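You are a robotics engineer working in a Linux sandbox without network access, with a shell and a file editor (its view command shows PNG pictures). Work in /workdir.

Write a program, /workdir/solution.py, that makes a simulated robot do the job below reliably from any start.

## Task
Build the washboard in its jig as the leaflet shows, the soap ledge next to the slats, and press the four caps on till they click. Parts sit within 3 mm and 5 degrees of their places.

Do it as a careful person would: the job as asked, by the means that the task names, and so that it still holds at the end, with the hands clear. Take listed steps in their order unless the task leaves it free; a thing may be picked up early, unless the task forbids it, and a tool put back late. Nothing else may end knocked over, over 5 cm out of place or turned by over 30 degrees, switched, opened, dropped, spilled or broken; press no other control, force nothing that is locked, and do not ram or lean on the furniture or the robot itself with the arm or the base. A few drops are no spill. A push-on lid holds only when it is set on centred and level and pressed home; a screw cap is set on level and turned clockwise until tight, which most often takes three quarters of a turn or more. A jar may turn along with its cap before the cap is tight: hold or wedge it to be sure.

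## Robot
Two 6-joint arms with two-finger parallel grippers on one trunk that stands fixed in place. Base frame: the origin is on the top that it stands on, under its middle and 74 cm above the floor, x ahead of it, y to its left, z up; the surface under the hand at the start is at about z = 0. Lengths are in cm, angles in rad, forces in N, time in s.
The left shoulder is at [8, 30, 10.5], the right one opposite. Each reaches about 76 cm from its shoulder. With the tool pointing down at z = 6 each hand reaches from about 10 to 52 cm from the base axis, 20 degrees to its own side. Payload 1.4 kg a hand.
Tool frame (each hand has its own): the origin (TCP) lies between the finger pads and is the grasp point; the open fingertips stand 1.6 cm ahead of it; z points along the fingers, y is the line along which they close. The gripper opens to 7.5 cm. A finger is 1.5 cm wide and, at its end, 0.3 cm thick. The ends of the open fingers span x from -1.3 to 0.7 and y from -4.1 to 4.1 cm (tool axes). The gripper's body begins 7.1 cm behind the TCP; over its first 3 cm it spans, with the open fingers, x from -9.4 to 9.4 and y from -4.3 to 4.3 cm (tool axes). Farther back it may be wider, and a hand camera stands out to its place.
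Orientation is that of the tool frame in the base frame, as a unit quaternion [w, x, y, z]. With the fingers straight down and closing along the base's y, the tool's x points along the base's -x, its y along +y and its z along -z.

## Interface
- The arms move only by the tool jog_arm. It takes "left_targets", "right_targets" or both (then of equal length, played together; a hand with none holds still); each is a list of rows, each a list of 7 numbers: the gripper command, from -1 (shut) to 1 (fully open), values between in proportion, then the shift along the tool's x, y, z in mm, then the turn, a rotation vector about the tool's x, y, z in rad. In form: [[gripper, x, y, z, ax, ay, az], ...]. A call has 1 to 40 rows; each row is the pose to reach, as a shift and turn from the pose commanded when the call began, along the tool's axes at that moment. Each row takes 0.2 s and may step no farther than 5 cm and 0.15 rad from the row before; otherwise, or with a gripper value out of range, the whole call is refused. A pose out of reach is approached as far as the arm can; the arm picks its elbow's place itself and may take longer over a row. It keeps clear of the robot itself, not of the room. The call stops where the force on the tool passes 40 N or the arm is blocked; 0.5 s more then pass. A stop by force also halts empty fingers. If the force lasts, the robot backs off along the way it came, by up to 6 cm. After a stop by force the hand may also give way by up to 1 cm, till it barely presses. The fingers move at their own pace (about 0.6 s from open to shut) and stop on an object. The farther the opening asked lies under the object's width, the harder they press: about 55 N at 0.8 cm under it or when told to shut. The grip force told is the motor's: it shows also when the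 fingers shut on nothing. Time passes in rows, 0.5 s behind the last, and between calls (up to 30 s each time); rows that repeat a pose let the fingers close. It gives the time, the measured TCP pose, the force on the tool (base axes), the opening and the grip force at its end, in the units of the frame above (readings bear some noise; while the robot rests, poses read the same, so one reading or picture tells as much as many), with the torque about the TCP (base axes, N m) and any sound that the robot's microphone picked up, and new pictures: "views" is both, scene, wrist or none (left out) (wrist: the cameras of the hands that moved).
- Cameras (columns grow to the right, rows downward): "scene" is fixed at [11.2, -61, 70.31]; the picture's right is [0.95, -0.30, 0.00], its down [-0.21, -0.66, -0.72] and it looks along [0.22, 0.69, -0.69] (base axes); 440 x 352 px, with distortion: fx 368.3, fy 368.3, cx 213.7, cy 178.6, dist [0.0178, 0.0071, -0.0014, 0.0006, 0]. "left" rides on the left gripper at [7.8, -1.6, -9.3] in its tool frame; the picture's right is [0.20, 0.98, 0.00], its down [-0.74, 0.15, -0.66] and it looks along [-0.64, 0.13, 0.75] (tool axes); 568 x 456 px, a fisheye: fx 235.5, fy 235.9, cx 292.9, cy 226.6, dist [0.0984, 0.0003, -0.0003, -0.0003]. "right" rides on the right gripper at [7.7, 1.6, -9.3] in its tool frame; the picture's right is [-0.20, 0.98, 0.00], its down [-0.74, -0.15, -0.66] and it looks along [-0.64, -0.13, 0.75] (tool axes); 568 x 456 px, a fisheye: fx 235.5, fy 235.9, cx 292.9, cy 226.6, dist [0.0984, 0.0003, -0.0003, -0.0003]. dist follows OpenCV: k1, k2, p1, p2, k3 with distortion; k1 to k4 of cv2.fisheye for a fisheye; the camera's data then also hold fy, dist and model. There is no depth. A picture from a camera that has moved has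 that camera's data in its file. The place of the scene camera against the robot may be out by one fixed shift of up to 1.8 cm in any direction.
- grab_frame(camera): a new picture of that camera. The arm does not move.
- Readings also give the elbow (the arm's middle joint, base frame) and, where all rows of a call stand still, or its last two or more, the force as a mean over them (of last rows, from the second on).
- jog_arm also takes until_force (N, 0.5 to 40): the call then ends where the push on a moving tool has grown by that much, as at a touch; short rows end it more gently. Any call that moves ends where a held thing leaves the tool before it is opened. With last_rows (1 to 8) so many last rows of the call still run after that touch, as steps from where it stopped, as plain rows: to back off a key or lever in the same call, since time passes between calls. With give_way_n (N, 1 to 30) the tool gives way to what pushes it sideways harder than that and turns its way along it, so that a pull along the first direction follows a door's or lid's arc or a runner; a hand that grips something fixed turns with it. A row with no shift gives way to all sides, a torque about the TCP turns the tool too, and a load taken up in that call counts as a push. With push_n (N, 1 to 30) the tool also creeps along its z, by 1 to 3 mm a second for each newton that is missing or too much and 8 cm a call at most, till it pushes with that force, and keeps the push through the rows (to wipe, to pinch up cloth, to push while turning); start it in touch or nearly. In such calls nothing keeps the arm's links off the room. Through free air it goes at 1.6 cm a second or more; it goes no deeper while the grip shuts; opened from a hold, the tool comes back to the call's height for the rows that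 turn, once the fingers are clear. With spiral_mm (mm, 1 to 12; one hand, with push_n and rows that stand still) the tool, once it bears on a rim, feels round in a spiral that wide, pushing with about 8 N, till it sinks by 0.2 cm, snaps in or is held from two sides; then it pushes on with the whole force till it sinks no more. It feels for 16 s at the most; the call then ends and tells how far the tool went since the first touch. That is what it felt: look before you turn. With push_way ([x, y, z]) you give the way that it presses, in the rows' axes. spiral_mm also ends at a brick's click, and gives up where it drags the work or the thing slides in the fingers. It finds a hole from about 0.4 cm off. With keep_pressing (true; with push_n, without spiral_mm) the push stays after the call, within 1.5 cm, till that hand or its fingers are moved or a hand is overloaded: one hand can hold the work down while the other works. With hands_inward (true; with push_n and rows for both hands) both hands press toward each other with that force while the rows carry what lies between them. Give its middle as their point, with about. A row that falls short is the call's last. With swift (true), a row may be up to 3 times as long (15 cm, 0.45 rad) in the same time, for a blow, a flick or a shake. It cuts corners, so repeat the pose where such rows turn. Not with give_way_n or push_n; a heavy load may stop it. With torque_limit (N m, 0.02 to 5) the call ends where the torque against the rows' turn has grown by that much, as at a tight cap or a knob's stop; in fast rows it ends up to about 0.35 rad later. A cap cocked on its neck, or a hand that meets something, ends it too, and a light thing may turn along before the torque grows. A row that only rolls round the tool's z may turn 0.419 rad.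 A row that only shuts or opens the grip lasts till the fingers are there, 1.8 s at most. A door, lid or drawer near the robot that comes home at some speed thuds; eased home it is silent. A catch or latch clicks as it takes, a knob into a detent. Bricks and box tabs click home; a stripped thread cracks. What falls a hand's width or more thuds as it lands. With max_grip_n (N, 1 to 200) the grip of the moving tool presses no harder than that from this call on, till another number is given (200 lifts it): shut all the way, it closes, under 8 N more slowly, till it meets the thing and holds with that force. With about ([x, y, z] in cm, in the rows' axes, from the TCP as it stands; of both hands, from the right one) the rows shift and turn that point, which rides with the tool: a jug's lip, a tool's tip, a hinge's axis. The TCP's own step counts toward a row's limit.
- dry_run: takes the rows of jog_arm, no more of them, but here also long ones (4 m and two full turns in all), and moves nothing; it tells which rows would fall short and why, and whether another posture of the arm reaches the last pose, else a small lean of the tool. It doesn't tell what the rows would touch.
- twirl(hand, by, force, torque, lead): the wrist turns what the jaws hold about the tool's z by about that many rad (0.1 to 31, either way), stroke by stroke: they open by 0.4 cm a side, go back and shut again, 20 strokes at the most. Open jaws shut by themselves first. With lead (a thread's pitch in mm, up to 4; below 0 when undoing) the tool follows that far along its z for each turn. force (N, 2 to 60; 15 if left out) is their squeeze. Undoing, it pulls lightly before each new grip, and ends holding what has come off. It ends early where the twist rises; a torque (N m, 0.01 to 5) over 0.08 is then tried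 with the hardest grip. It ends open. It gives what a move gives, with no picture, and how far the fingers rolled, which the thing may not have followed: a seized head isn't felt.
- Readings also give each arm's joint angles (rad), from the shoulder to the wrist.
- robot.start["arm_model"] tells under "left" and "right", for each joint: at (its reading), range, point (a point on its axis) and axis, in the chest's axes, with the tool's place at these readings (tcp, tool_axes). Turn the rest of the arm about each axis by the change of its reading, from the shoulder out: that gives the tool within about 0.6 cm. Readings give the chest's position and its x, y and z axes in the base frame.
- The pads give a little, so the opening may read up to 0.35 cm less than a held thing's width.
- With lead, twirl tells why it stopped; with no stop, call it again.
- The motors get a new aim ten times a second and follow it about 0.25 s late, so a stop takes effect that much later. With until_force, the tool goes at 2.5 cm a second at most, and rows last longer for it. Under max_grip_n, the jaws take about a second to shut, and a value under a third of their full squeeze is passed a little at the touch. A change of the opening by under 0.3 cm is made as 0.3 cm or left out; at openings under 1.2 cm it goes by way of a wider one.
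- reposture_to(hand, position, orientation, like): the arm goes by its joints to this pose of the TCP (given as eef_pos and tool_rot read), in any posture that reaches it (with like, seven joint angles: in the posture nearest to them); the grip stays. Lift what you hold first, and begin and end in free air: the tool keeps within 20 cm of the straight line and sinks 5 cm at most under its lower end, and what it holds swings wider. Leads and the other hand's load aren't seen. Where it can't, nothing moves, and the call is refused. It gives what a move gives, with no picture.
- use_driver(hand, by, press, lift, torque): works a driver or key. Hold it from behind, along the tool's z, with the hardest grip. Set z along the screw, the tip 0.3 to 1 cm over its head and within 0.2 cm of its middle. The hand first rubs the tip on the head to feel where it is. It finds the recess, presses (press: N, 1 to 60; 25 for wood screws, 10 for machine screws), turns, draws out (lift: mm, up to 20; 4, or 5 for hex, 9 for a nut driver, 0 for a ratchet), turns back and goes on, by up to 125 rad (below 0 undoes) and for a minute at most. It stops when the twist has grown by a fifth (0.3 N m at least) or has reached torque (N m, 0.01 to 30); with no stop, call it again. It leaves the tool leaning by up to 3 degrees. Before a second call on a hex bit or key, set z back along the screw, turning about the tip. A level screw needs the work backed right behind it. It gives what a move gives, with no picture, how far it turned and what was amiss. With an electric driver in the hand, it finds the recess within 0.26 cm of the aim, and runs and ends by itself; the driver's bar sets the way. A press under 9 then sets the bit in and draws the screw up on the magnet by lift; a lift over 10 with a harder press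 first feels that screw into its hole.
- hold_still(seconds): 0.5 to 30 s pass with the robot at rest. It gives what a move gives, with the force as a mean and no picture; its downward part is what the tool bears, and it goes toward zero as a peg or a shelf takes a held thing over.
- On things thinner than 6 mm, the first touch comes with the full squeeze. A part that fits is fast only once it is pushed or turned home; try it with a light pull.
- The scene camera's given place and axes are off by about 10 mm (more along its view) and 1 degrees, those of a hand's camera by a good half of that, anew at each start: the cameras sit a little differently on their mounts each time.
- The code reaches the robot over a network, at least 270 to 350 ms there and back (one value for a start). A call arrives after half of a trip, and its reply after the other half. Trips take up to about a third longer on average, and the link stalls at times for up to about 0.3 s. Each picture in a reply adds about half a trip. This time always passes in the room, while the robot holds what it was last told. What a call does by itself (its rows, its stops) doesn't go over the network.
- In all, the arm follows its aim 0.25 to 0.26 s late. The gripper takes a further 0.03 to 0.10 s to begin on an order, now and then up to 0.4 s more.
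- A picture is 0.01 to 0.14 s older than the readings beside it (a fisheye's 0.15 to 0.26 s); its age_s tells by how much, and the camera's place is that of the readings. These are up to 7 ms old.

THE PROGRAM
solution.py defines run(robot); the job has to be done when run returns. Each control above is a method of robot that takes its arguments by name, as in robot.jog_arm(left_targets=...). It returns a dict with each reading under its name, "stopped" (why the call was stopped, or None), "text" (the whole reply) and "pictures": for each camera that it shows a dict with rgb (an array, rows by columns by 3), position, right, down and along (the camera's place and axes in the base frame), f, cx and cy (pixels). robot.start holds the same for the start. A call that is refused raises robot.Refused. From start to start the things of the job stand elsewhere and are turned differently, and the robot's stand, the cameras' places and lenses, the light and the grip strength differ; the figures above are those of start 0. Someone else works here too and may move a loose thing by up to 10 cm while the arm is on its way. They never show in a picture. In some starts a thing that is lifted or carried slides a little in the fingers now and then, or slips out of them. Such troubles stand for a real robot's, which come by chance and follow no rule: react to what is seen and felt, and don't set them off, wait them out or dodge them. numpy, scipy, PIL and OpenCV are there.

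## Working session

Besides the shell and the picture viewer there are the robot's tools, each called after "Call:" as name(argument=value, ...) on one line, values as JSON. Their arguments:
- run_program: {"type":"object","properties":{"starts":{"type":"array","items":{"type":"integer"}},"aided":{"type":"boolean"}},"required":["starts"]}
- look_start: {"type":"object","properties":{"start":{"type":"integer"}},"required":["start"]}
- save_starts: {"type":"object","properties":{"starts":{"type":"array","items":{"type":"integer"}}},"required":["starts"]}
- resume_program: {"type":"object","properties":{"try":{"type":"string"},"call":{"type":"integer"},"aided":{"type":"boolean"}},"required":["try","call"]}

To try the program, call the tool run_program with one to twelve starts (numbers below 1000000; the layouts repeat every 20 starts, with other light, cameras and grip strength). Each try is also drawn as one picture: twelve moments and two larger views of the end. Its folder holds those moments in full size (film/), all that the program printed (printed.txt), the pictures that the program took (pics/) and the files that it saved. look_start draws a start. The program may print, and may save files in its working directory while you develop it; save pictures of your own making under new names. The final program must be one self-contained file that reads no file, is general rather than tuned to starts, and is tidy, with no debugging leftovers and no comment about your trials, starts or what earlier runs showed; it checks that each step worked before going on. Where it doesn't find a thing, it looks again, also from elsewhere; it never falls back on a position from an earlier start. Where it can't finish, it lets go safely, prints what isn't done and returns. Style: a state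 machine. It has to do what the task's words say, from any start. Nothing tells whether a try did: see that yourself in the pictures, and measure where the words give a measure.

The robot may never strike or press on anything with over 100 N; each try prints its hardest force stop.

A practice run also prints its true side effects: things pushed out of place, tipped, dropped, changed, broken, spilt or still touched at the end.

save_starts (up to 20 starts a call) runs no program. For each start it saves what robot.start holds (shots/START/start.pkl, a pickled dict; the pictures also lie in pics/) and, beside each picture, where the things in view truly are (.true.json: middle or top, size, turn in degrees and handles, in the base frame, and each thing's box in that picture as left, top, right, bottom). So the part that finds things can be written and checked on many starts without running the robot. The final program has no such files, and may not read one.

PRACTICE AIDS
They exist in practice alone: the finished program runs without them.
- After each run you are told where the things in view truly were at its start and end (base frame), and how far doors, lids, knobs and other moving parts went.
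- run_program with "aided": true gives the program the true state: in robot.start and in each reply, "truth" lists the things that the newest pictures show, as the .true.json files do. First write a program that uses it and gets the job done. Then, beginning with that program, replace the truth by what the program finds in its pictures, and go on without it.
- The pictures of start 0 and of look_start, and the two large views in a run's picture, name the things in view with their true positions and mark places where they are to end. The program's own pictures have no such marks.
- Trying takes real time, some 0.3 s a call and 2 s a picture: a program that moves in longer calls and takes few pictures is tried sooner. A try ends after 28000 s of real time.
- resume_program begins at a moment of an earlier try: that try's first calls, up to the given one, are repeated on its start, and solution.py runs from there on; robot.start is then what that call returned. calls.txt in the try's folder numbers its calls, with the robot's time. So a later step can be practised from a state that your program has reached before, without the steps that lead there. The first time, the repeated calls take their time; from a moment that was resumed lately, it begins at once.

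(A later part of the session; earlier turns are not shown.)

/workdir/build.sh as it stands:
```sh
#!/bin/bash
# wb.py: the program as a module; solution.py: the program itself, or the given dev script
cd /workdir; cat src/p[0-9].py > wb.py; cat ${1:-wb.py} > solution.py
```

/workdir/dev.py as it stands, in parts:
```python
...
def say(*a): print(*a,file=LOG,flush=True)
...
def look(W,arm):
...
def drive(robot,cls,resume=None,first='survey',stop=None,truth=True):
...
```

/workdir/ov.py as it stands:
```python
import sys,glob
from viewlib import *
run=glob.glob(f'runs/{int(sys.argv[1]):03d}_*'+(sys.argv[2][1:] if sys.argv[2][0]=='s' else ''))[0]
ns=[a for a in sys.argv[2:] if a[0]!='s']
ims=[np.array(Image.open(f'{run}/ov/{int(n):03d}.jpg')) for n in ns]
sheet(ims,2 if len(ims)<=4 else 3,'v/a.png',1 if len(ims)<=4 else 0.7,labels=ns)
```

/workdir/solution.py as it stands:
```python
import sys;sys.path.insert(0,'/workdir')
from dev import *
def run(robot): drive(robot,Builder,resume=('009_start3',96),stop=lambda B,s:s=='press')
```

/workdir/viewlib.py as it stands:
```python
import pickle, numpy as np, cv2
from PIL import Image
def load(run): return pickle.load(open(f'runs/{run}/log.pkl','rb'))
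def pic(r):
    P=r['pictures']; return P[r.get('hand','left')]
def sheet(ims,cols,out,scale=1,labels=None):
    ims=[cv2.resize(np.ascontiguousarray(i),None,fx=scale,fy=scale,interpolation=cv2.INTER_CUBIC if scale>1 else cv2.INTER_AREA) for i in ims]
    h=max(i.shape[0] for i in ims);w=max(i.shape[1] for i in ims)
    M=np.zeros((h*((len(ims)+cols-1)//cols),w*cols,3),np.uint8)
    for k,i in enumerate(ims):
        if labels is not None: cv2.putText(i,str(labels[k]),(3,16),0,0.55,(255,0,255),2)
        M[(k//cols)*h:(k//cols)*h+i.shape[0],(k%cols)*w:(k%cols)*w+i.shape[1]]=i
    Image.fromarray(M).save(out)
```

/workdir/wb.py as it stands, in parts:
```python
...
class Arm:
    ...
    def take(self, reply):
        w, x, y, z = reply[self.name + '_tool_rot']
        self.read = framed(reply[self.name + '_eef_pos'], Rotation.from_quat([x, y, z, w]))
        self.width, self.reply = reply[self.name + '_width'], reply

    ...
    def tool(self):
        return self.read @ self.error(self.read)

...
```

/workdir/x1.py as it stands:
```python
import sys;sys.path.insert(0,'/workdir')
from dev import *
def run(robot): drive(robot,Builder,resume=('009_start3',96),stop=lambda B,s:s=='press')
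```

```bash
cd /workdir; ls runs | tail -2; cat runs/010*/dev.txt
```

```text
009_start3
010_start3
check 96
   look 97 r name board n242 s0.72 off [ 0.03 -0.06  0.13  0.52 -0.4   0.41] jig n309 s0.62
choose 97
== slat 1 right cost 1.0 grip [  0.3  -0.    2.7   0.  -16.  180. ] t 0
reach 97
   look 99 r slat n108 s0.72 off [ 1.31  0.29  4.16 -1.05 -0.14  0.49] jig n175 s0.76
   look 101 r slat n123 s0.72 off [ 0.69  0.06  2.19 -0.72  0.28  0.01] jig n131 s0.74
   look 103 r slat n136 s0.70 off [ 0.14 -0.04  0.23 -0.34  0.14  0.17] jig n84 s0.68
   look 105 r slat n136 s0.70 off [ 0.1  -0.01  0.15 -0.26  0.1   0.19] jig n88 s0.65
grip 105
carry 106
   look 108 r slat n120 s0.68 off [ 22.78 -12.78   0.26  -0.21  -0.03  -1.  ] G [ 0.06  0.01 -0.17 -0.08 -0.09 -0.08] jig n141 s0.73
   look 110 r slat n79 s0.55 off [-0.11 -0.15  1.97 -0.46 -0.11 -0.05] G [ 0.06  0.   -0.17 -0.14 -0.05 -0.09] jig n230 s0.71
align 110
   look 112 r slat n100 s0.58 off [ 0.02 -0.14  1.09 -0.08 -0.14  0.04] G [ 0.06  0.01 -0.17 -0.16 -0.04 -0.12] jig n238 s0.74
   look 114 r slat n62 s0.63 off [-0.04 -0.    1.29 -0.15 -0.08 -0.03] G [ 0.06  0.01 -0.17 -0.19 -0.03 -0.11] jig n243 s0.74
seat 114
   look 116 r slat n110 s0.58 off [-0.06  0.03 -0.03  0.03  0.04 -0.21] G [ 0.07  0.   -0.17 -0.23 -0.02 -0.13] jig n241 s0.75
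release 116
check 119
   look 120 r slat n87 s0.67 off [-0.06  0.02 -0.08  0.13  0.03 -0.25] jig n213 s0.69
choose 120
== slat 2 right cost 0.9 grip [  0.3  -0.    2.7   0.  -16.  180. ] t 289.1
reach 120
   look 122 r slat n113 s0.74 off [ 1.17  0.2   3.93 -0.29 -0.21  0.1 ] jig n147 s0.75
   look 124 r slat n123 s0.70 off [ 0.61 -0.    2.06 -0.2   0.05 -0.03] jig n181 s0.72
   look 126 r slat n136 s0.69 off [ 0.08 -0.14  0.06 -0.08 -0.03  0.05] jig n152 s0.68
   look 128 r slat n132 s0.68 off [ 0.06 -0.08  0.06  0.09 -0.02  0.11] jig n156 s0.69
grip 128
carry 129
   look 131 r slat n120 s0.68 off [22.89 -5.58  0.18 -0.64 -0.01 -1.01] G [ 0.04  0.01 -0.06 -0.05  0.11 -0.06] jig n179 s0.72
   look 133 r slat n90 s0.69 off [-0.05 -0.22  2.15 -0.38 -0.1  -0.19] G [ 0.04  0.01 -0.06 -0.09  0.14 -0.08] jig n233 s0.76
align 133
   look 135 r slat n101 s0.56 off [-0.03 -0.12  1.   -0.21  0.11 -0.05] G [ 0.04  0.01 -0.06 -0.1   0.26 -0.07] jig n229 s0.77
   look 137 r slat n66 s0.61 off [-0.02 -0.03  1.23  0.06  0.16 -0.11] G [ 0.04  0.01 -0.06 -0.11  0.33 -0.07] jig n232 s0.76
seat 137
   look 139 r slat n96 s0.61 off [-0.08  0.04  0.07  0.25  0.26 -0.1 ] G [ 0.04  0.   -0.06 -0.13  0.32 -0.07] jig n220 s0.77
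release 139
check 142
   look 143 r slat n99 s0.63 off [-0.09  0.01 -0.01  0.36 -0.05 -0.15] jig n213 s0.75
choose 143
== slat 3 right cost 0.8 grip [  0.1  -0.    2.7   0.   -8.  180. ] t 345.1
reach 143
   look 145 r slat n82 s0.82 off [ 0.85  0.13  4.05 -0.25  0.65  0.21] jig n221 s0.74
   look 147 r slat n98 s0.76 off [ 0.28  0.01  2.1  -0.06  0.12  0.03] jig n138 s0.77
   look 149 r slat n136 s0.73 off [-0.02 -0.11  0.05  0.09 -0.05 -0.04] jig n111 s0.75
grip 149
carry 150
   look 152 r slat n119 s0.75 off [ 22.74 -11.23   0.32  -0.48  -0.01  -0.97] G [-0.04  0.01 -0.04 -0.05  0.07  0.07] jig n105 s0.73
   look 154 r slat n89 s0.67 off [-0.07 -0.03  2.05 -0.29 -0.18 -0.09] G [-0.03  0.01 -0.04 -0.09  0.08  0.04] jig n307 s0.78
align 154
   look 156 r slat n100 s0.52 off [-0.03 -0.08  1.1  -0.15 -0.25 -0.  ] G [-0.03  0.01 -0.04 -0.1   0.05  0.04] jig n302 s0.78
seat 156
   look 158 r slat n96 s0.47 off [-0.1   0.01 -0.03  0.12  0.06  0.06] G [-0.03  0.01 -0.04 -0.11  0.02  0.02] jig n279 s0.77
release 158
check 161
   look 162 r slat n86 s0.61 off [-0.08 -0.02 -0.02  0.39  0.01  0.01] jig n303 s0.80
choose 162
== slat 4 right cost 0.7 grip [  0.1  -0.    2.7   0.   -8.  180. ] t 392.0
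reach 162
   look 164 r slat n77 s0.75 off [ 0.55  0.04  4.08 -0.06 -0.49  0.27] jig n161 s0.76
   look 166 r slat n83 s0.75 off [ 0.37 -0.03  2.17 -0.25  0.08 -0.23] jig n183 s0.75
   look 168 r slat n134 s0.72 off [ 0.06 -0.04  0.19 -0.04 -0.07  0.09] jig n145 s0.75
   look 170 r slat n117 s0.71 off [ 0.14 -0.14 -0.04  0.29  0.03  0.03] jig n138 s0.73
grip 170
carry 171
   look 173 r slat n101 s0.70 off [22.92  4.99  0.15 -0.81 -0.12 -0.89] G [ 0.12  0.01  0.02 -0.03 -0.03 -0.  ] jig n180 s0.73
   look 175 r slat n59 s0.58 off [-0.13 -0.07  2.11 -0.25 -0.06  0.03] G [ 0.12  0.01  0.   -0.09  0.03 -0.01] jig n295 s0.80
align 175
   look 177 r slat n72 s0.54 off [ 0.04 -0.1   1.   -0.16 -0.03  0.17] G [ 0.12  0.01 -0.01 -0.1   0.06 -0.02] jig n293 s0.79
   look 179 r slat n34 s0.61 off [ 0.02 -0.03  1.17 -0.02 -0.02 -0.14] G [ 0.12  0.01 -0.01 -0.11  0.09 -0.01] jig n290 s0.78
seat 179
   look 181 r slat n74 s0.50 off [-0.01 -0.01 -0.05  0.05  0.23 -0.04] G [ 0.12  0.02 -0.02 -0.12  0.12 -0.02] jig n276 s0.78
release 181
check 184
   look 185 r slat n96 s0.64 off [ 0.   -0.05  0.01  0.25  0.34 -0.01] jig n301 s0.79
choose 185
== slat 5 right cost 0.7 grip [  0.1  -0.    2.7   0.   -8.  180. ] t 447.8
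reach 185
   look 187 r slat n73 s0.75 off [ 0.69  0.01  4.2  -0.47 -0.29  0.25] jig n223 s0.75
   look 189 r slat n81 s0.80 off [ 0.37  0.01  2.11 -0.12 -0.06 -0.03] jig n177 s0.77
   look 191 r slat n131 s0.74 off [ 0.03 -0.11  0.16 -0.    0.12 -0.2 ] jig n152 s0.74
   look 193 r slat n115 s0.73 off [ 0.14 -0.06 -0.02  0.06 -0.12  0.23] jig n147 s0.74
grip 193
carry 194
   look 196 r slat n99 s0.72 off [22.99 12.5  -0.01 -0.71  0.04 -0.71] G [ 0.12  0.01 -0.   -0.06  0.26 -0.04] jig n155 s0.75
   look 198 r slat n58 s0.67 off [-0.   -0.14  2.13 -0.14 -0.12 -0.09] G [ 0.12  0.01 -0.01 -0.1   0.28 -0.05] jig n305 s0.76
align 198
   look 200 r slat n72 s0.60 off [ 0.03 -0.1   1.02 -0.21 -0.19  0.06] G [ 0.12  0.01 -0.01 -0.09  0.29 -0.05] jig n308 s0.73
   look 202 r slat n57 s0.66 off [-0.04 -0.    1.23 -0.01 -0.05 -0.26] G [ 0.12  0.01 -0.02 -0.12  0.31 -0.04] jig n299 s0.75
seat 202
   look 204 r slat n75 s0.48 off [-0.12  0.   -0.08 -0.06  0.26  0.04] G [ 0.12  0.02 -0.02 -0.13  0.32 -0.04] jig n236 s0.79
release 204
check 207
   look 208 r slat n68 s0.59 off [-0.1  -0.07 -0.11  0.22  0.49 -0.64] jig n292 s0.76
choose 208
== the right strip left cost 1.4 grip [ -7.7   0.    2.    0.  -16.   -0. ] t 504.5
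reach 208
   look 211 l strip n132 s0.79 off [ 1.23  0.09  4.03 -0.25  0.15  0.07] jig n179 s0.68
   look 213 l strip n132 s0.78 off [ 0.67  0.02  1.96 -0.23  0.33 -0.04] jig n159 s0.74
   look 215 l strip n127 s0.78 off [ 0.08  0.11  0.02 -0.23  0.02  0.01] jig n134 s0.74
grip 215
carry 216
   look 218 l strip n120 s0.78 off [-4.17 32.8  -0.6   0.12  0.95  1.85] G [-0.08  0.01 -0.03 -0.09  0.21  0.17] jig n156 s0.75
   look 220 l strip n122 s0.71 off [-0.04  0.06  2.99  0.21  0.13  0.29] G [-0.07  0.02 -0.03 -0.14  0.15  0.18] jig n484 s0.49
align 220
   look 222 l strip n124 s0.76 off [ 0.05 -0.02  1.96 -0.14 -0.18 -0.02] G [-0.07  0.02 -0.03 -0.17  0.12  0.18] jig n502 s0.49
seat 222
   look 224 l strip n108 s0.67 off [-0.05 -0.02  0.08 -0.22 -0.04 -0.06] G [-0.07  0.02 -0.02 -0.18  0.12  0.18] jig n523 s0.52
release 224
check 227
   look 228 l strip n96 s0.76 off [-0.01 -0.01 -0.08 -0.26 -0.14 -0.17] jig n469 s0.50
choose 228
== the left strip left cost 1.2 grip [ -7.7   0.    2.    0.  -16.   -0. ] t 555.8
reach 228
   look 230 l strip n144 s0.79 off [ 1.31 -0.06  4.05  0.02  0.49  0.09] jig n103 s0.77
   look 232 l strip n133 s0.78 off [ 0.66  0.    2.04 -0.21  0.43 -0.04] jig n85 s0.77
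   look 234 l strip n125 s0.78 off [ 0.09  0.    0.01 -0.1   0.18  0.12] jig n71 s0.77
grip 234
carry 235
   look 237 l strip n116 s0.78 off [-4.56 28.47 -0.67 -0.25  1.09  1.73] G [-0.1  -0.   -0.07 -0.03  0.47 -0.05] jig n86 s0.77
   look 239 l strip n119 s0.67 off [-0.1   0.1   2.99  0.1   0.49  0.05] G [-0.09 -0.01 -0.08 -0.07  0.5  -0.06] jig n329 s0.61
align 239
   look 241 l strip n120 s0.69 off [-0.02 -0.02  1.91  0.02  0.06 -0.07] G [-0.1  -0.   -0.08 -0.06  0.5  -0.08] jig n361 s0.59
seat 241
   look 243 l strip n113 s0.71 off [-0.02 -0.    0.13  0.1   0.16 -0.19] G [-0.1  -0.   -0.07 -0.05  0.47 -0.09] jig n426 s0.48
release 243
check 246
   look 247 l strip n102 s0.79 off [-0.   -0.   -0.06  0.05 -0.2  -0.27] jig n306 s0.66
choose 247
== the far left cap right cost 1.5 grip [   0.6    0.4    1.3    0.   -30.  -150. ] t 602.3
reach 247
   look 250 r cap n33 s0.72 off [ 1.86  0.03  3.89 -0.39 -0.05 -0.61] jig n116 s0.70
   look 252 r cap n36 s0.66 off [ 1.18 -0.05  1.86  0.05  0.2  -0.03] jig n49 s0.54
   look 254 r cap n34 s0.64 off [ 0.07 -0.19  0.04  0.14  0.01  0.09] jig n46 s0.46
   look 256 r cap n34 s0.66 off [ 0.09 -0.    0.08  0.06  0.03  0.19] jig n42 s0.48
grip 256
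carry 257
   look 259 r cap n29 s0.52 off [13.6  43.24 -2.32 -0.11 -0.29  0.  ] G [ 0.03  0.02 -0.12  0.02  0.03  0.  ] jig n45 s0.51
   look 261 r cap n27 s0.37 off [ 0.93  0.62  1.82 -0.48  0.01 -0.  ] G [ 0.03  0.02 -0.12  0.02  0.03  0.  ] jig n93 s0.73
align 261
   look 263 r cap n25 s0.36 off [ 0.12  0.06  1.25 -0.1   0.1  -0.  ] G [ 0.03  0.02 -0.12  0.02  0.03  0.  ] jig n100 s0.72
   look 265 r cap n26 s0.43 off [ 0.06 -0.01  0.33  0.57 -0.55 -0.  ] G [ 0.03  0.02 -0.12  0.02  0.03  0.  ] jig n96 s0.76
seat 265
   look 267 r cap n29 s0.38 off [ 0.03 -0.02  0.13 -0.37  0.59 -0.  ] G [ 0.03  0.02 -0.12  0.02  0.03  0.  ] jig n96 s0.72
press 267
```

```bash
cd /workdir && python ov.py 10 204 224 256 267; python - <<'EOF'
from viewlib import *
L=load('010_start3')
for n,k,r in L[-12:]:
    if n=='jog_arm': print(r['text'][:900]);print(r['right_joint angles'])
print(r.keys())
EOF
```

```text
t: 628.8
left_eef_pos: [24.38, 44.08, 11.99]
left_tool_rot: [-0.005, 0.015, 1.0, 0.01]
left_contact_force: [-0.6, -1.8, -1.1]
left_mean force: [-1.0, -0.94, -0.55]
left_wrist_torque: [0.0, -0.02, 0.0]
left_width: 7.49
left_gripper_force: 0.0
left_joint angles: [-0.536, -0.023, 0.0, 1.871, 1.292, 1.593, -0.565]
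left_elbow: [7.21, 30.69, 36.9]
right_eef_pos: [36.77, -37.76, 2.47]
right_tool_rot: [0.231, -0.248, 0.937, 0.078]
right_contact_force: [-0.2, 0.8, 0.0]
right_mean force: [-0.4, 0.31, 0.22]
right_wrist_torque: [0.01, -0.02, -0.01]
right_width: 1.65
right_gripper_force: 60.4
right_joint angles: [-0.356, 0.087, 0.0, 2.155, 0.592, 1.178, -0.812]
right_elbow: [10.01, -31.5, 36.79]
right joints allow a turn about the tool's z of: [2.967, -1.222]
chest position: [-0.01, -0.01, 10.5]
chest axes: [[1.0, 0.0, 0.0], [0.0, 1.0, 0.0], [0.0, 0.0, 1.0]]
[-0.356, 0.087, 0.0, 2.155, 0.592, 1.178, -0.812]
t: 630.9
left_eef_pos: [24.38, 44.08, 11.99]
left_tool_rot: [-0.005, 0.015, 1.0, 0.01]
left_contact_force: [-0.4, -1.0, -0.8]
left_mean force: [-0.81, -1.13, -0.48]
left_wrist_torque: [-0.03, -0.03, 0.05]
left_width: 7.49
left_gripper_force: 0.1
left_joint angles: [-0.536, -0.023, 0.0, 1.871, 1.292, 1.593, -0.565]
left_elbow: [7.21, 30.69, 36.9]
right_eef_pos: [36.69, -37.73, 3.67]
right_tool_rot: [0.229, -0.248, 0.938, 0.08]
right_contact_force: [0.2, 0.1, -1.7]
right_mean force: [-0.67, 0.87, -2.74]
right_wrist_torque: [-0.02, -0.04, -0.02]
right_width: 1.65
right_gripper_force: 60.1
right_joint angles: [-0.354, 0.07, 0.0, 2.122, 0.649, 1.178, -0.81]
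right_elbow: [9.61, -31.29, 36.79]
right joints allow a turn about the tool's z of: [2.967, -1.222]
chest position: [-0.01, -0.01, 10.5]
chest axes: [[1.0, 0.0, 0.0], [0.0, 1.0, 0.0], [0.0, 0.0, 1.0]]
[-0.354, 0.07, 0.0, 2.122, 0.649, 1.178, -0.81]
t: 640.5
left_eef_pos: [24.39, 44.09, 12.0]
left_tool_rot: [-0.005, 0.015, 1.0, 0.01]
left_contact_force: [-1.0, -0.7, -1.1]
left_wrist_torque: [0.0, -0.03, 0.0]
left_width: 7.49
left_gripper_force: 0.0
left_joint angles: [-0.536, -0.023, 0.0, 1.871, 1.292, 1.593, -0.565]
left_elbow: [7.21, 30.69, 36.9]
right_eef_pos: [50.15, 3.85, 7.92]
right_tool_rot: [0.23, -0.26, 0.936, 0.065]
right_contact_force: [-1.4, -0.5, -0.7]
right_wrist_torque: [-0.03, -0.01, 0.01]
right_width: 1.65
right_gripper_force: 59.9
right_joint angles: [0.661, 0.981, 0.0, 0.588, 1.094, 1.625, 0.106]
right_elbow: [24.91, -15.3, 25.22]
right joints allow a turn about the tool's z of: [1.92, -2.094]
chest position: [-0.01, -0.01, 10.5]
chest axes: [[1.0, 0.0, 0.0], [0.0, 1.0, 0.0], [0.0, 0.0, 1.0]]
[0.661, 0.981, 0.0, 0.588, 1.094, 1.625, 0.106]
t: 645.6
left_eef_pos: [24.39, 44.09, 12.0]
left_tool_rot: [-0.005, 0.015, 1.0, 0.01]
left_contact_force: [-0.9, -0.1, 0.1]
left_wrist_torque: [0.0, -0.05, -0.01]
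left_width: 7.49
left_gripper_force: 0.0
left_joint angles: [-0.536, -0.023, 0.0, 1.869, 1.292, 1.593, -0.565]
left_elbow: [7.21, 30.69, 36.9]
right_eef_pos: [50.98, 4.4, 7.33]
right_tool_rot: [0.23, -0.261, 0.936, 0.062]
right_contact_force: [-2.7, -1.5, -1.0]
right_wrist_torque: [0.0, 0.0, -0.03]
right_width: 1.65
right_gripper_force: 60.1
right_joint angles: [0.663, 1.127, 0.0, 0.325, 1.211, 1.632, 0.105]
right_elbow: [26.39, -14.1, 21.8]
right joints allow a turn about the tool's z of: [1.92, -2.094]
chest position: [-0.01, -0.01, 10.5]
chest axes: [[1.0, 0.0, 0.0], [0.0, 1.0, 0.0], [0.0, 0.0, 1.0]]
[0.663, 1.127, 0.0, 0.325, 1.211, 1.632, 0.105]
t: 650.3
left_eef_pos: [24.39, 44.09, 12.01]
left_tool_rot: [-0.005, 0.015, 1.0, 0.01]
left_contact_force: [-0.4, -0.8, -0.9]
left_wrist_torque: [-0.03, -0.04, 0.02]
left_width: 7.49
left_gripper_force: 0.1
left_joint angles: [-0.536, -0.023, 0.0, 1.869, 1.292, 1.593, -0.565]
left_elbow: [7.21, 30.69, 36.9]
right_eef_pos: [50.85, 4.27, 6.55]
right_tool_rot: [0.221, -0.261, 0.938, 0.057]
right_contact_force: [3.8, 2.2, 1.2]
right_wrist_torque: [-0.05, -0.09, -0.02]
right_width: 1.65
right_gripper_force: 60.1
right_joint angles: [0.663, 1.155, 0.0, 0.297, 1.232, 1.634, 0.106]
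right_elbow: [26.58, -13.89, 21.22]
right joints allow a turn about the tool's z of: [1.92, -2.094]
chest position: [-0.01, -0.01, 10.5]
chest axes: [[1.0, 0.0, 0.0], [0.0, 1.0, 0.0], [0.0, 0.0, 1.0]]
[0.663, 1.155, 0.0, 0.297, 1.232, 1.634, 0.106]
t: 657.0
left_eef_pos: [24.4, 44.1, 12.01]
left_tool_rot: [-0.005, 0.015, 1.0, 0.01]
left_contact_force: [-0.4, -1.7, -0.6]
left_wrist_torque: [0.0, 0.01, 0.03]
left_width: 7.49
left_gripper_force: 0.2
left_joint angles: [-0.536, -0.023, 0.0, 1.869, 1.292, 1.593, -0.565]
left_elbow: [7.21, 30.69, 36.9]
right_eef_pos: [51.05, 4.44, 6.2]
right_tool_rot: [0.235, -0.259, 0.935, 0.063]
right_contact_force: [1.3, 1.3, 1.4]
right_wrist_torque: [-0.05, 0.02, 0.03]
right_width: 1.65
right_gripper_force: 60.5
right_joint angles: [0.663, 1.033, 0.0, 0.559, 1.061, 1.635, 0.108]
right_elbow: [25.4, -14.8, 24.0]
right joints allow a turn about the tool's z of: [1.92, -2.094]
chest position: [-0.01, -0.01, 10.5]
chest axes: [[1.0, 0.0, 0.0], [0.0, 1.0, 0.0], [0.0, 0.0, 1.0]]
[0.663, 1.033, 0.0, 0.559, 1.061, 1.635, 0.108]
dict_keys(['stopped', 'text', 'taken', 'truth', 'pictures'])
```

View /workdir/v/a.png

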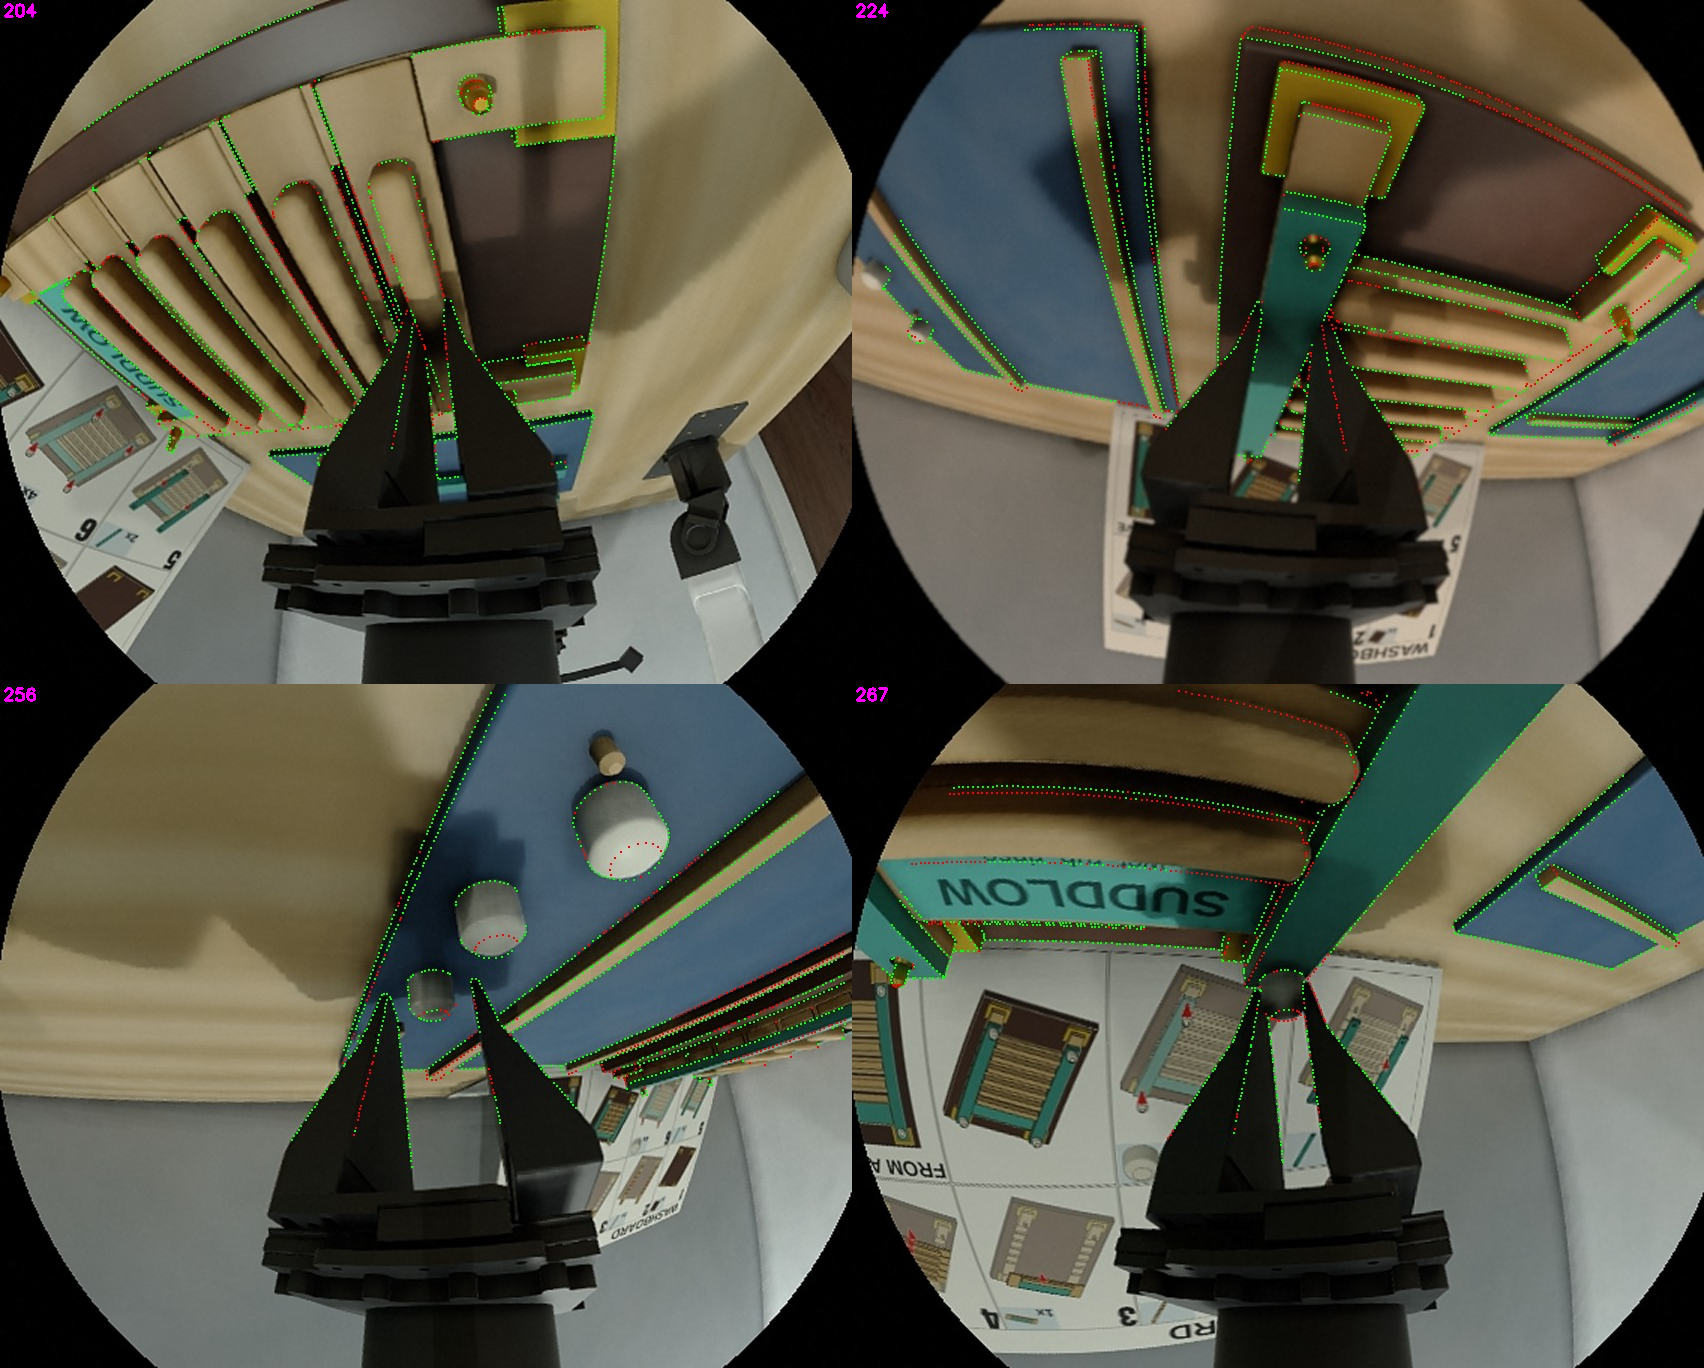

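```bash
cd /workdir && cat > x2.py <<'EOF'
import sys;sys.path.insert(0,'/workdir')
from dev import *
class B2(Builder):
    def press(s):
        w,arm,b=s.world,s.plan.arm,s.plan.body
        for f in (6,10,15,20,25,30):
            way=(arm.tool[:3,:3].T@[0,0,-1.]).tolist()
            r=arm.robot.jog_arm(right_targets=[[-1,0,0,0,0,0,0]]*8,push_n=f,push_way=way);arm.take(r)
            say(f,[l for l in r['text'].split('\n') if not l.startswith(('left','chest'))],[k for k in r if not k.startswith(('left','right'))])
            w.look(arm)
def run(robot): drive(robot,B2,resume=('010_start3',267))
EOF
./build.sh x2.py
```

```text
(no output)
```

Call:
resume_program(try="010_start3", call=267, aided=true)

```text
start 3: the program ran to its end; ended at 677 s after 12 calls; force stops 0; side effects: wash cap is still touched; picture: runs/011_start3/film.png
truly, at the start (base frame, cm): notched stile middle [35.5, 28.6, 3.3], turned -88.0 degrees; cover strip middle [35.4, 33.8, 2.1], turned -88.0 degrees; notched stile middle [35.9, 18.2, 3.3], turned -88.0 degrees; cover strip middle [35.7, 23.4, 2.1], turned -88.0 degrees; ribbed slat middle [25.8, -24.8, 2.4], turned -91.0 degrees; ribbed slat middle [30.2, -24.8, 2.4], turned -91.0 degrees; ribbed slat middle [34.6, -24.9, 2.4], turned -91.0 degrees; ribbed slat middle [39.0, -25.0, 2.4], turned -91.0 degrees; ribbed slat middle [43.4, -25.0, 2.4], turned -91.0 degrees; name board middle [49.7, -25.1, 2.4], turned -91.0 degrees; stud cap middle [28.4, -36.3, 1.6], turned -147.0 degrees; stud cap middle [32.2, -37.7, 1.6], turned 89.0 degrees; stud cap middle [37.2, -37.7, 1.6], turned 89.0 degrees; stud cap middle [44.4, -38.9, 1.6], turned 22.0 degrees; slat board middle [38.4, -28.0, 0.8],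 turned -91.0 degrees; stile board middle [35.6, 26.0, 0.8], turned -88.0 degrees
truly, at the end (base frame, cm): notched stile middle [38.6, 5.4, 3.5], turned -90.0 degrees; cover strip middle [39.7, 5.4, 3.8], turned -90.0 degrees; notched stile middle [38.5, -9.2, 3.5], turned -90.0 degrees; cover strip middle [39.7, -9.3, 3.9], turned -90.0 degrees; ribbed slat middle [42.9, -1.9, 3.4], turned -90.0 degrees; ribbed slat middle [39.9, -1.9, 3.4], turned -90.0 degrees; ribbed slat middle [33.9, -1.9, 3.4], turned -90.0 degrees; ribbed slat middle [30.9, -1.9, 3.4], turned -90.0 degrees; name board middle [47.3, -1.9, 3.4], turned -90.0 degrees; stud cap middle [28.4, -36.3, 1.6], turned -147.0 degrees; stud cap middle [32.2, -37.7, 1.6], turned 89.0 degrees; stud cap middle [51.4, 5.4, 5.1], turned 91.0 degrees; stud cap middle [44.4, -38.9, 1.6], turned 22.0 degrees; washboard jig middle [38.5, -2.0, 1.3], turned -90.0 degrees; washboard leaflet middle [64.8, -2.0, 13.3], turned -90.0 degrees; stile board middle [35.6, 26.0, 0.8], turned -88.0 degrees
```

```bash
cd /workdir; ls runs | tail -2; cat runs/011*/dev.txt; tail -3 runs/010*/calls.txt
```

```text
010_start3
011_start3
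press 267
6 ['t: 660.1', 'right_eef_pos: [51.05, 4.4, 6.07]', 'right_tool_rot: [0.243, -0.257, 0.933, 0.066]', 'right_contact_force: [1.1, 1.0, 5.0]', 'right_mean force: [6.42, 5.26, 5.74]', 'right_wrist_torque: [-0.07, 0.11, 0.0]', 'right_width: 1.65', 'right_gripper_force: 59.9', 'right_joint angles: [0.661, 0.983, 0.0, 0.665, 0.986, 1.634, 0.108]', 'right_elbow: [24.91, -15.3, 25.1]', "right joints allow a turn about the tool's z of: [1.92, -2.094]"] ['stopped', 'text', 't', 'chest position', 'chest axes', 'truth', 'pictures']
   look 269 r cap n29 s0.40 off [-0.01 -0.03  0.1  -1.09  1.41 -0.01] G [ 0.03  0.02 -0.12  0.02  0.03  0.  ] jig n93 s0.74
10 ['t: 663.5', 'right_eef_pos: [50.94, 4.49, 5.88]', 'right_tool_rot: [0.253, -0.257, 0.93, 0.07]', 'right_contact_force: [6.4, 5.4, 11.1]', 'right_mean force: [4.97, 3.96, 9.53]', 'right_wrist_torque: [-0.05, 0.15, 0.04]', 'right_width: 1.65', 'right_gripper_force: 60.2', 'right_joint angles: [0.665, 0.937, 0.0, 0.764, 0.913, 1.634, 0.108]', 'right_elbow: [24.3, -15.59, 26.11]', "right joints allow a turn about the tool's z of: [1.92, -2.094]", 'heard: snap'] ['stopped', 'text', 't', 'chest position', 'chest axes', 'heard', 'truth', 'pictures']
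   look 271 r cap n29 s0.45 off [-0.01  0.   -0.01 -1.85  2.45 -0.04] G [ 0.02  0.01 -0.12  0.02  0.07 -0.  ] jig n91 s0.73
15 ['t: 666.8', 'right_eef_pos: [50.99, 4.38, 5.71]', 'right_tool_rot: [0.263, -0.255, 0.928, 0.074]', 'right_contact_force: [-2.5, -1.9, 12.6]', 'right_mean force: [1.9, 1.57, 13.43]', 'right_wrist_torque: [-0.03, 0.04, -0.01]', 'right_width: 1.65', 'right_gripper_force: 59.8', 'right_joint angles: [0.663, 0.897, 0.0, 0.852, 0.841, 1.634, 0.108]', 'right_elbow: [23.79, -16.11, 27.01]', "right joints allow a turn about the tool's z of: [1.92, -2.094]"] ['stopped', 'text', 't', 'chest position', 'chest axes', 'truth', 'pictures']
   look 273 r cap n28 s0.46 off [-0.04 -0.01 -0.01 -2.74  3.66 -0.09] G [ 0.01  0.01 -0.11  0.04  0.11 -0.  ] jig n91 s0.74
20 ['t: 670.1', 'right_eef_pos: [51.03, 4.43, 5.6]', 'right_tool_rot: [0.275, -0.253, 0.924, 0.078]', 'right_contact_force: [-2.2, -1.8, 19.0]', 'right_mean force: [-1.95, -1.14, 17.77]', 'right_wrist_torque: [-0.02, 0.08, -0.02]', 'right_width: 1.65', 'right_gripper_force: 59.8', 'right_joint angles: [0.663, 0.862, 0.0, 0.93, 0.773, 1.635, 0.108]', 'right_elbow: [23.4, -16.4, 27.71]', "right joints allow a turn about the tool's z of: [1.92, -2.094]"] ['stopped', 'text', 't', 'chest position', 'chest axes', 'truth', 'pictures']
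   look 275 r cap n23 s0.36 off [-0.06 -0.04 -0.02 -3.68  4.84 -0.16] G [ 0.01  0.01 -0.11  0.04  0.11 -0.  ] jig n89 s0.76
25 ['t: 673.5', 'right_eef_pos: [51.04, 4.4, 5.47]', 'right_tool_rot: [0.283, -0.253, 0.922, 0.082]', 'right_contact_force: [-7.3, -6.0, 22.6]', 'right_mean force: [-5.24, -3.71, 22.63]', 'right_wrist_torque: [0.05, 0.02, -0.03]', 'right_width: 1.65', 'right_gripper_force: 60.3', 'right_joint angles: [0.663, 0.836, 0.0, 0.991, 0.719, 1.637, 0.108]', 'right_elbow: [23.0, -16.69, 28.19]', "right joints allow a turn about the tool's z of: [1.92, -2.094]"] ['stopped', 'text', 't', 'chest position', 'chest axes', 'truth', 'pictures']
   look 277 r cap n22 s0.35 off [-0.07 -0.04 -0.02 -4.41  5.89 -0.23] G [ 0.01  0.01 -0.11  0.04  0.11 -0.  ] jig n88 s0.75
30 ['t: 676.7', 'right_eef_pos: [51.02, 4.41, 4.8]', 'right_tool_rot: [0.292, -0.252, 0.919, 0.083]', 'right_contact_force: [-12.2, -8.3, 26.6]', 'right_mean force: [-9.57, -6.82, 26.91]', 'right_wrist_torque: [0.11, -0.1, -0.02]', 'right_width: 1.65', 'right_gripper_force: 60.1', 'right_joint angles: [0.665, 0.817, 0.0, 1.059, 0.653, 1.641, 0.108]', 'right_elbow: [22.7, -16.91, 28.61]', "right joints allow a turn about the tool's z of: [1.92, -2.094]"] ['stopped', 'text', 't', 'chest position', 'chest axes', 'truth', 'pictures']
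   look 279 r cap n0 s0.00 off [-0.06 -0.03 -0.76 -4.85  6.8  -0.29] G [ 0.01  0.01 -0.11  0.04  0.11 -0.  ] jig n22 s0.23
265 650.7 s grab_frame
266 657.0 s jog_arm
267 657.4 s grab_frame
```

```bash
cd /workdir
python - <<'EOF'
import pickle,numpy as np
from wb import *
s=pickle.load(open('shots/0/start.pkl','rb'))
print(np.array(s['arm_model']['left']['range']).round(2).tolist())
L=pickle.load(open('runs/011_start3/log.pkl','rb'))
print([r.get('heard') for n,k,r in L])
EOF
```

```text
[[-2.58, 3.02], [-1.54, 2.06], [0.0, 0.0], [0.03, 3.05], [-1.54, 1.54], [0.03, 3.11], [-2.06, 2.06]]
[None, None, None, 'snap', None, None, None, None, None, None, None, None, None]
```

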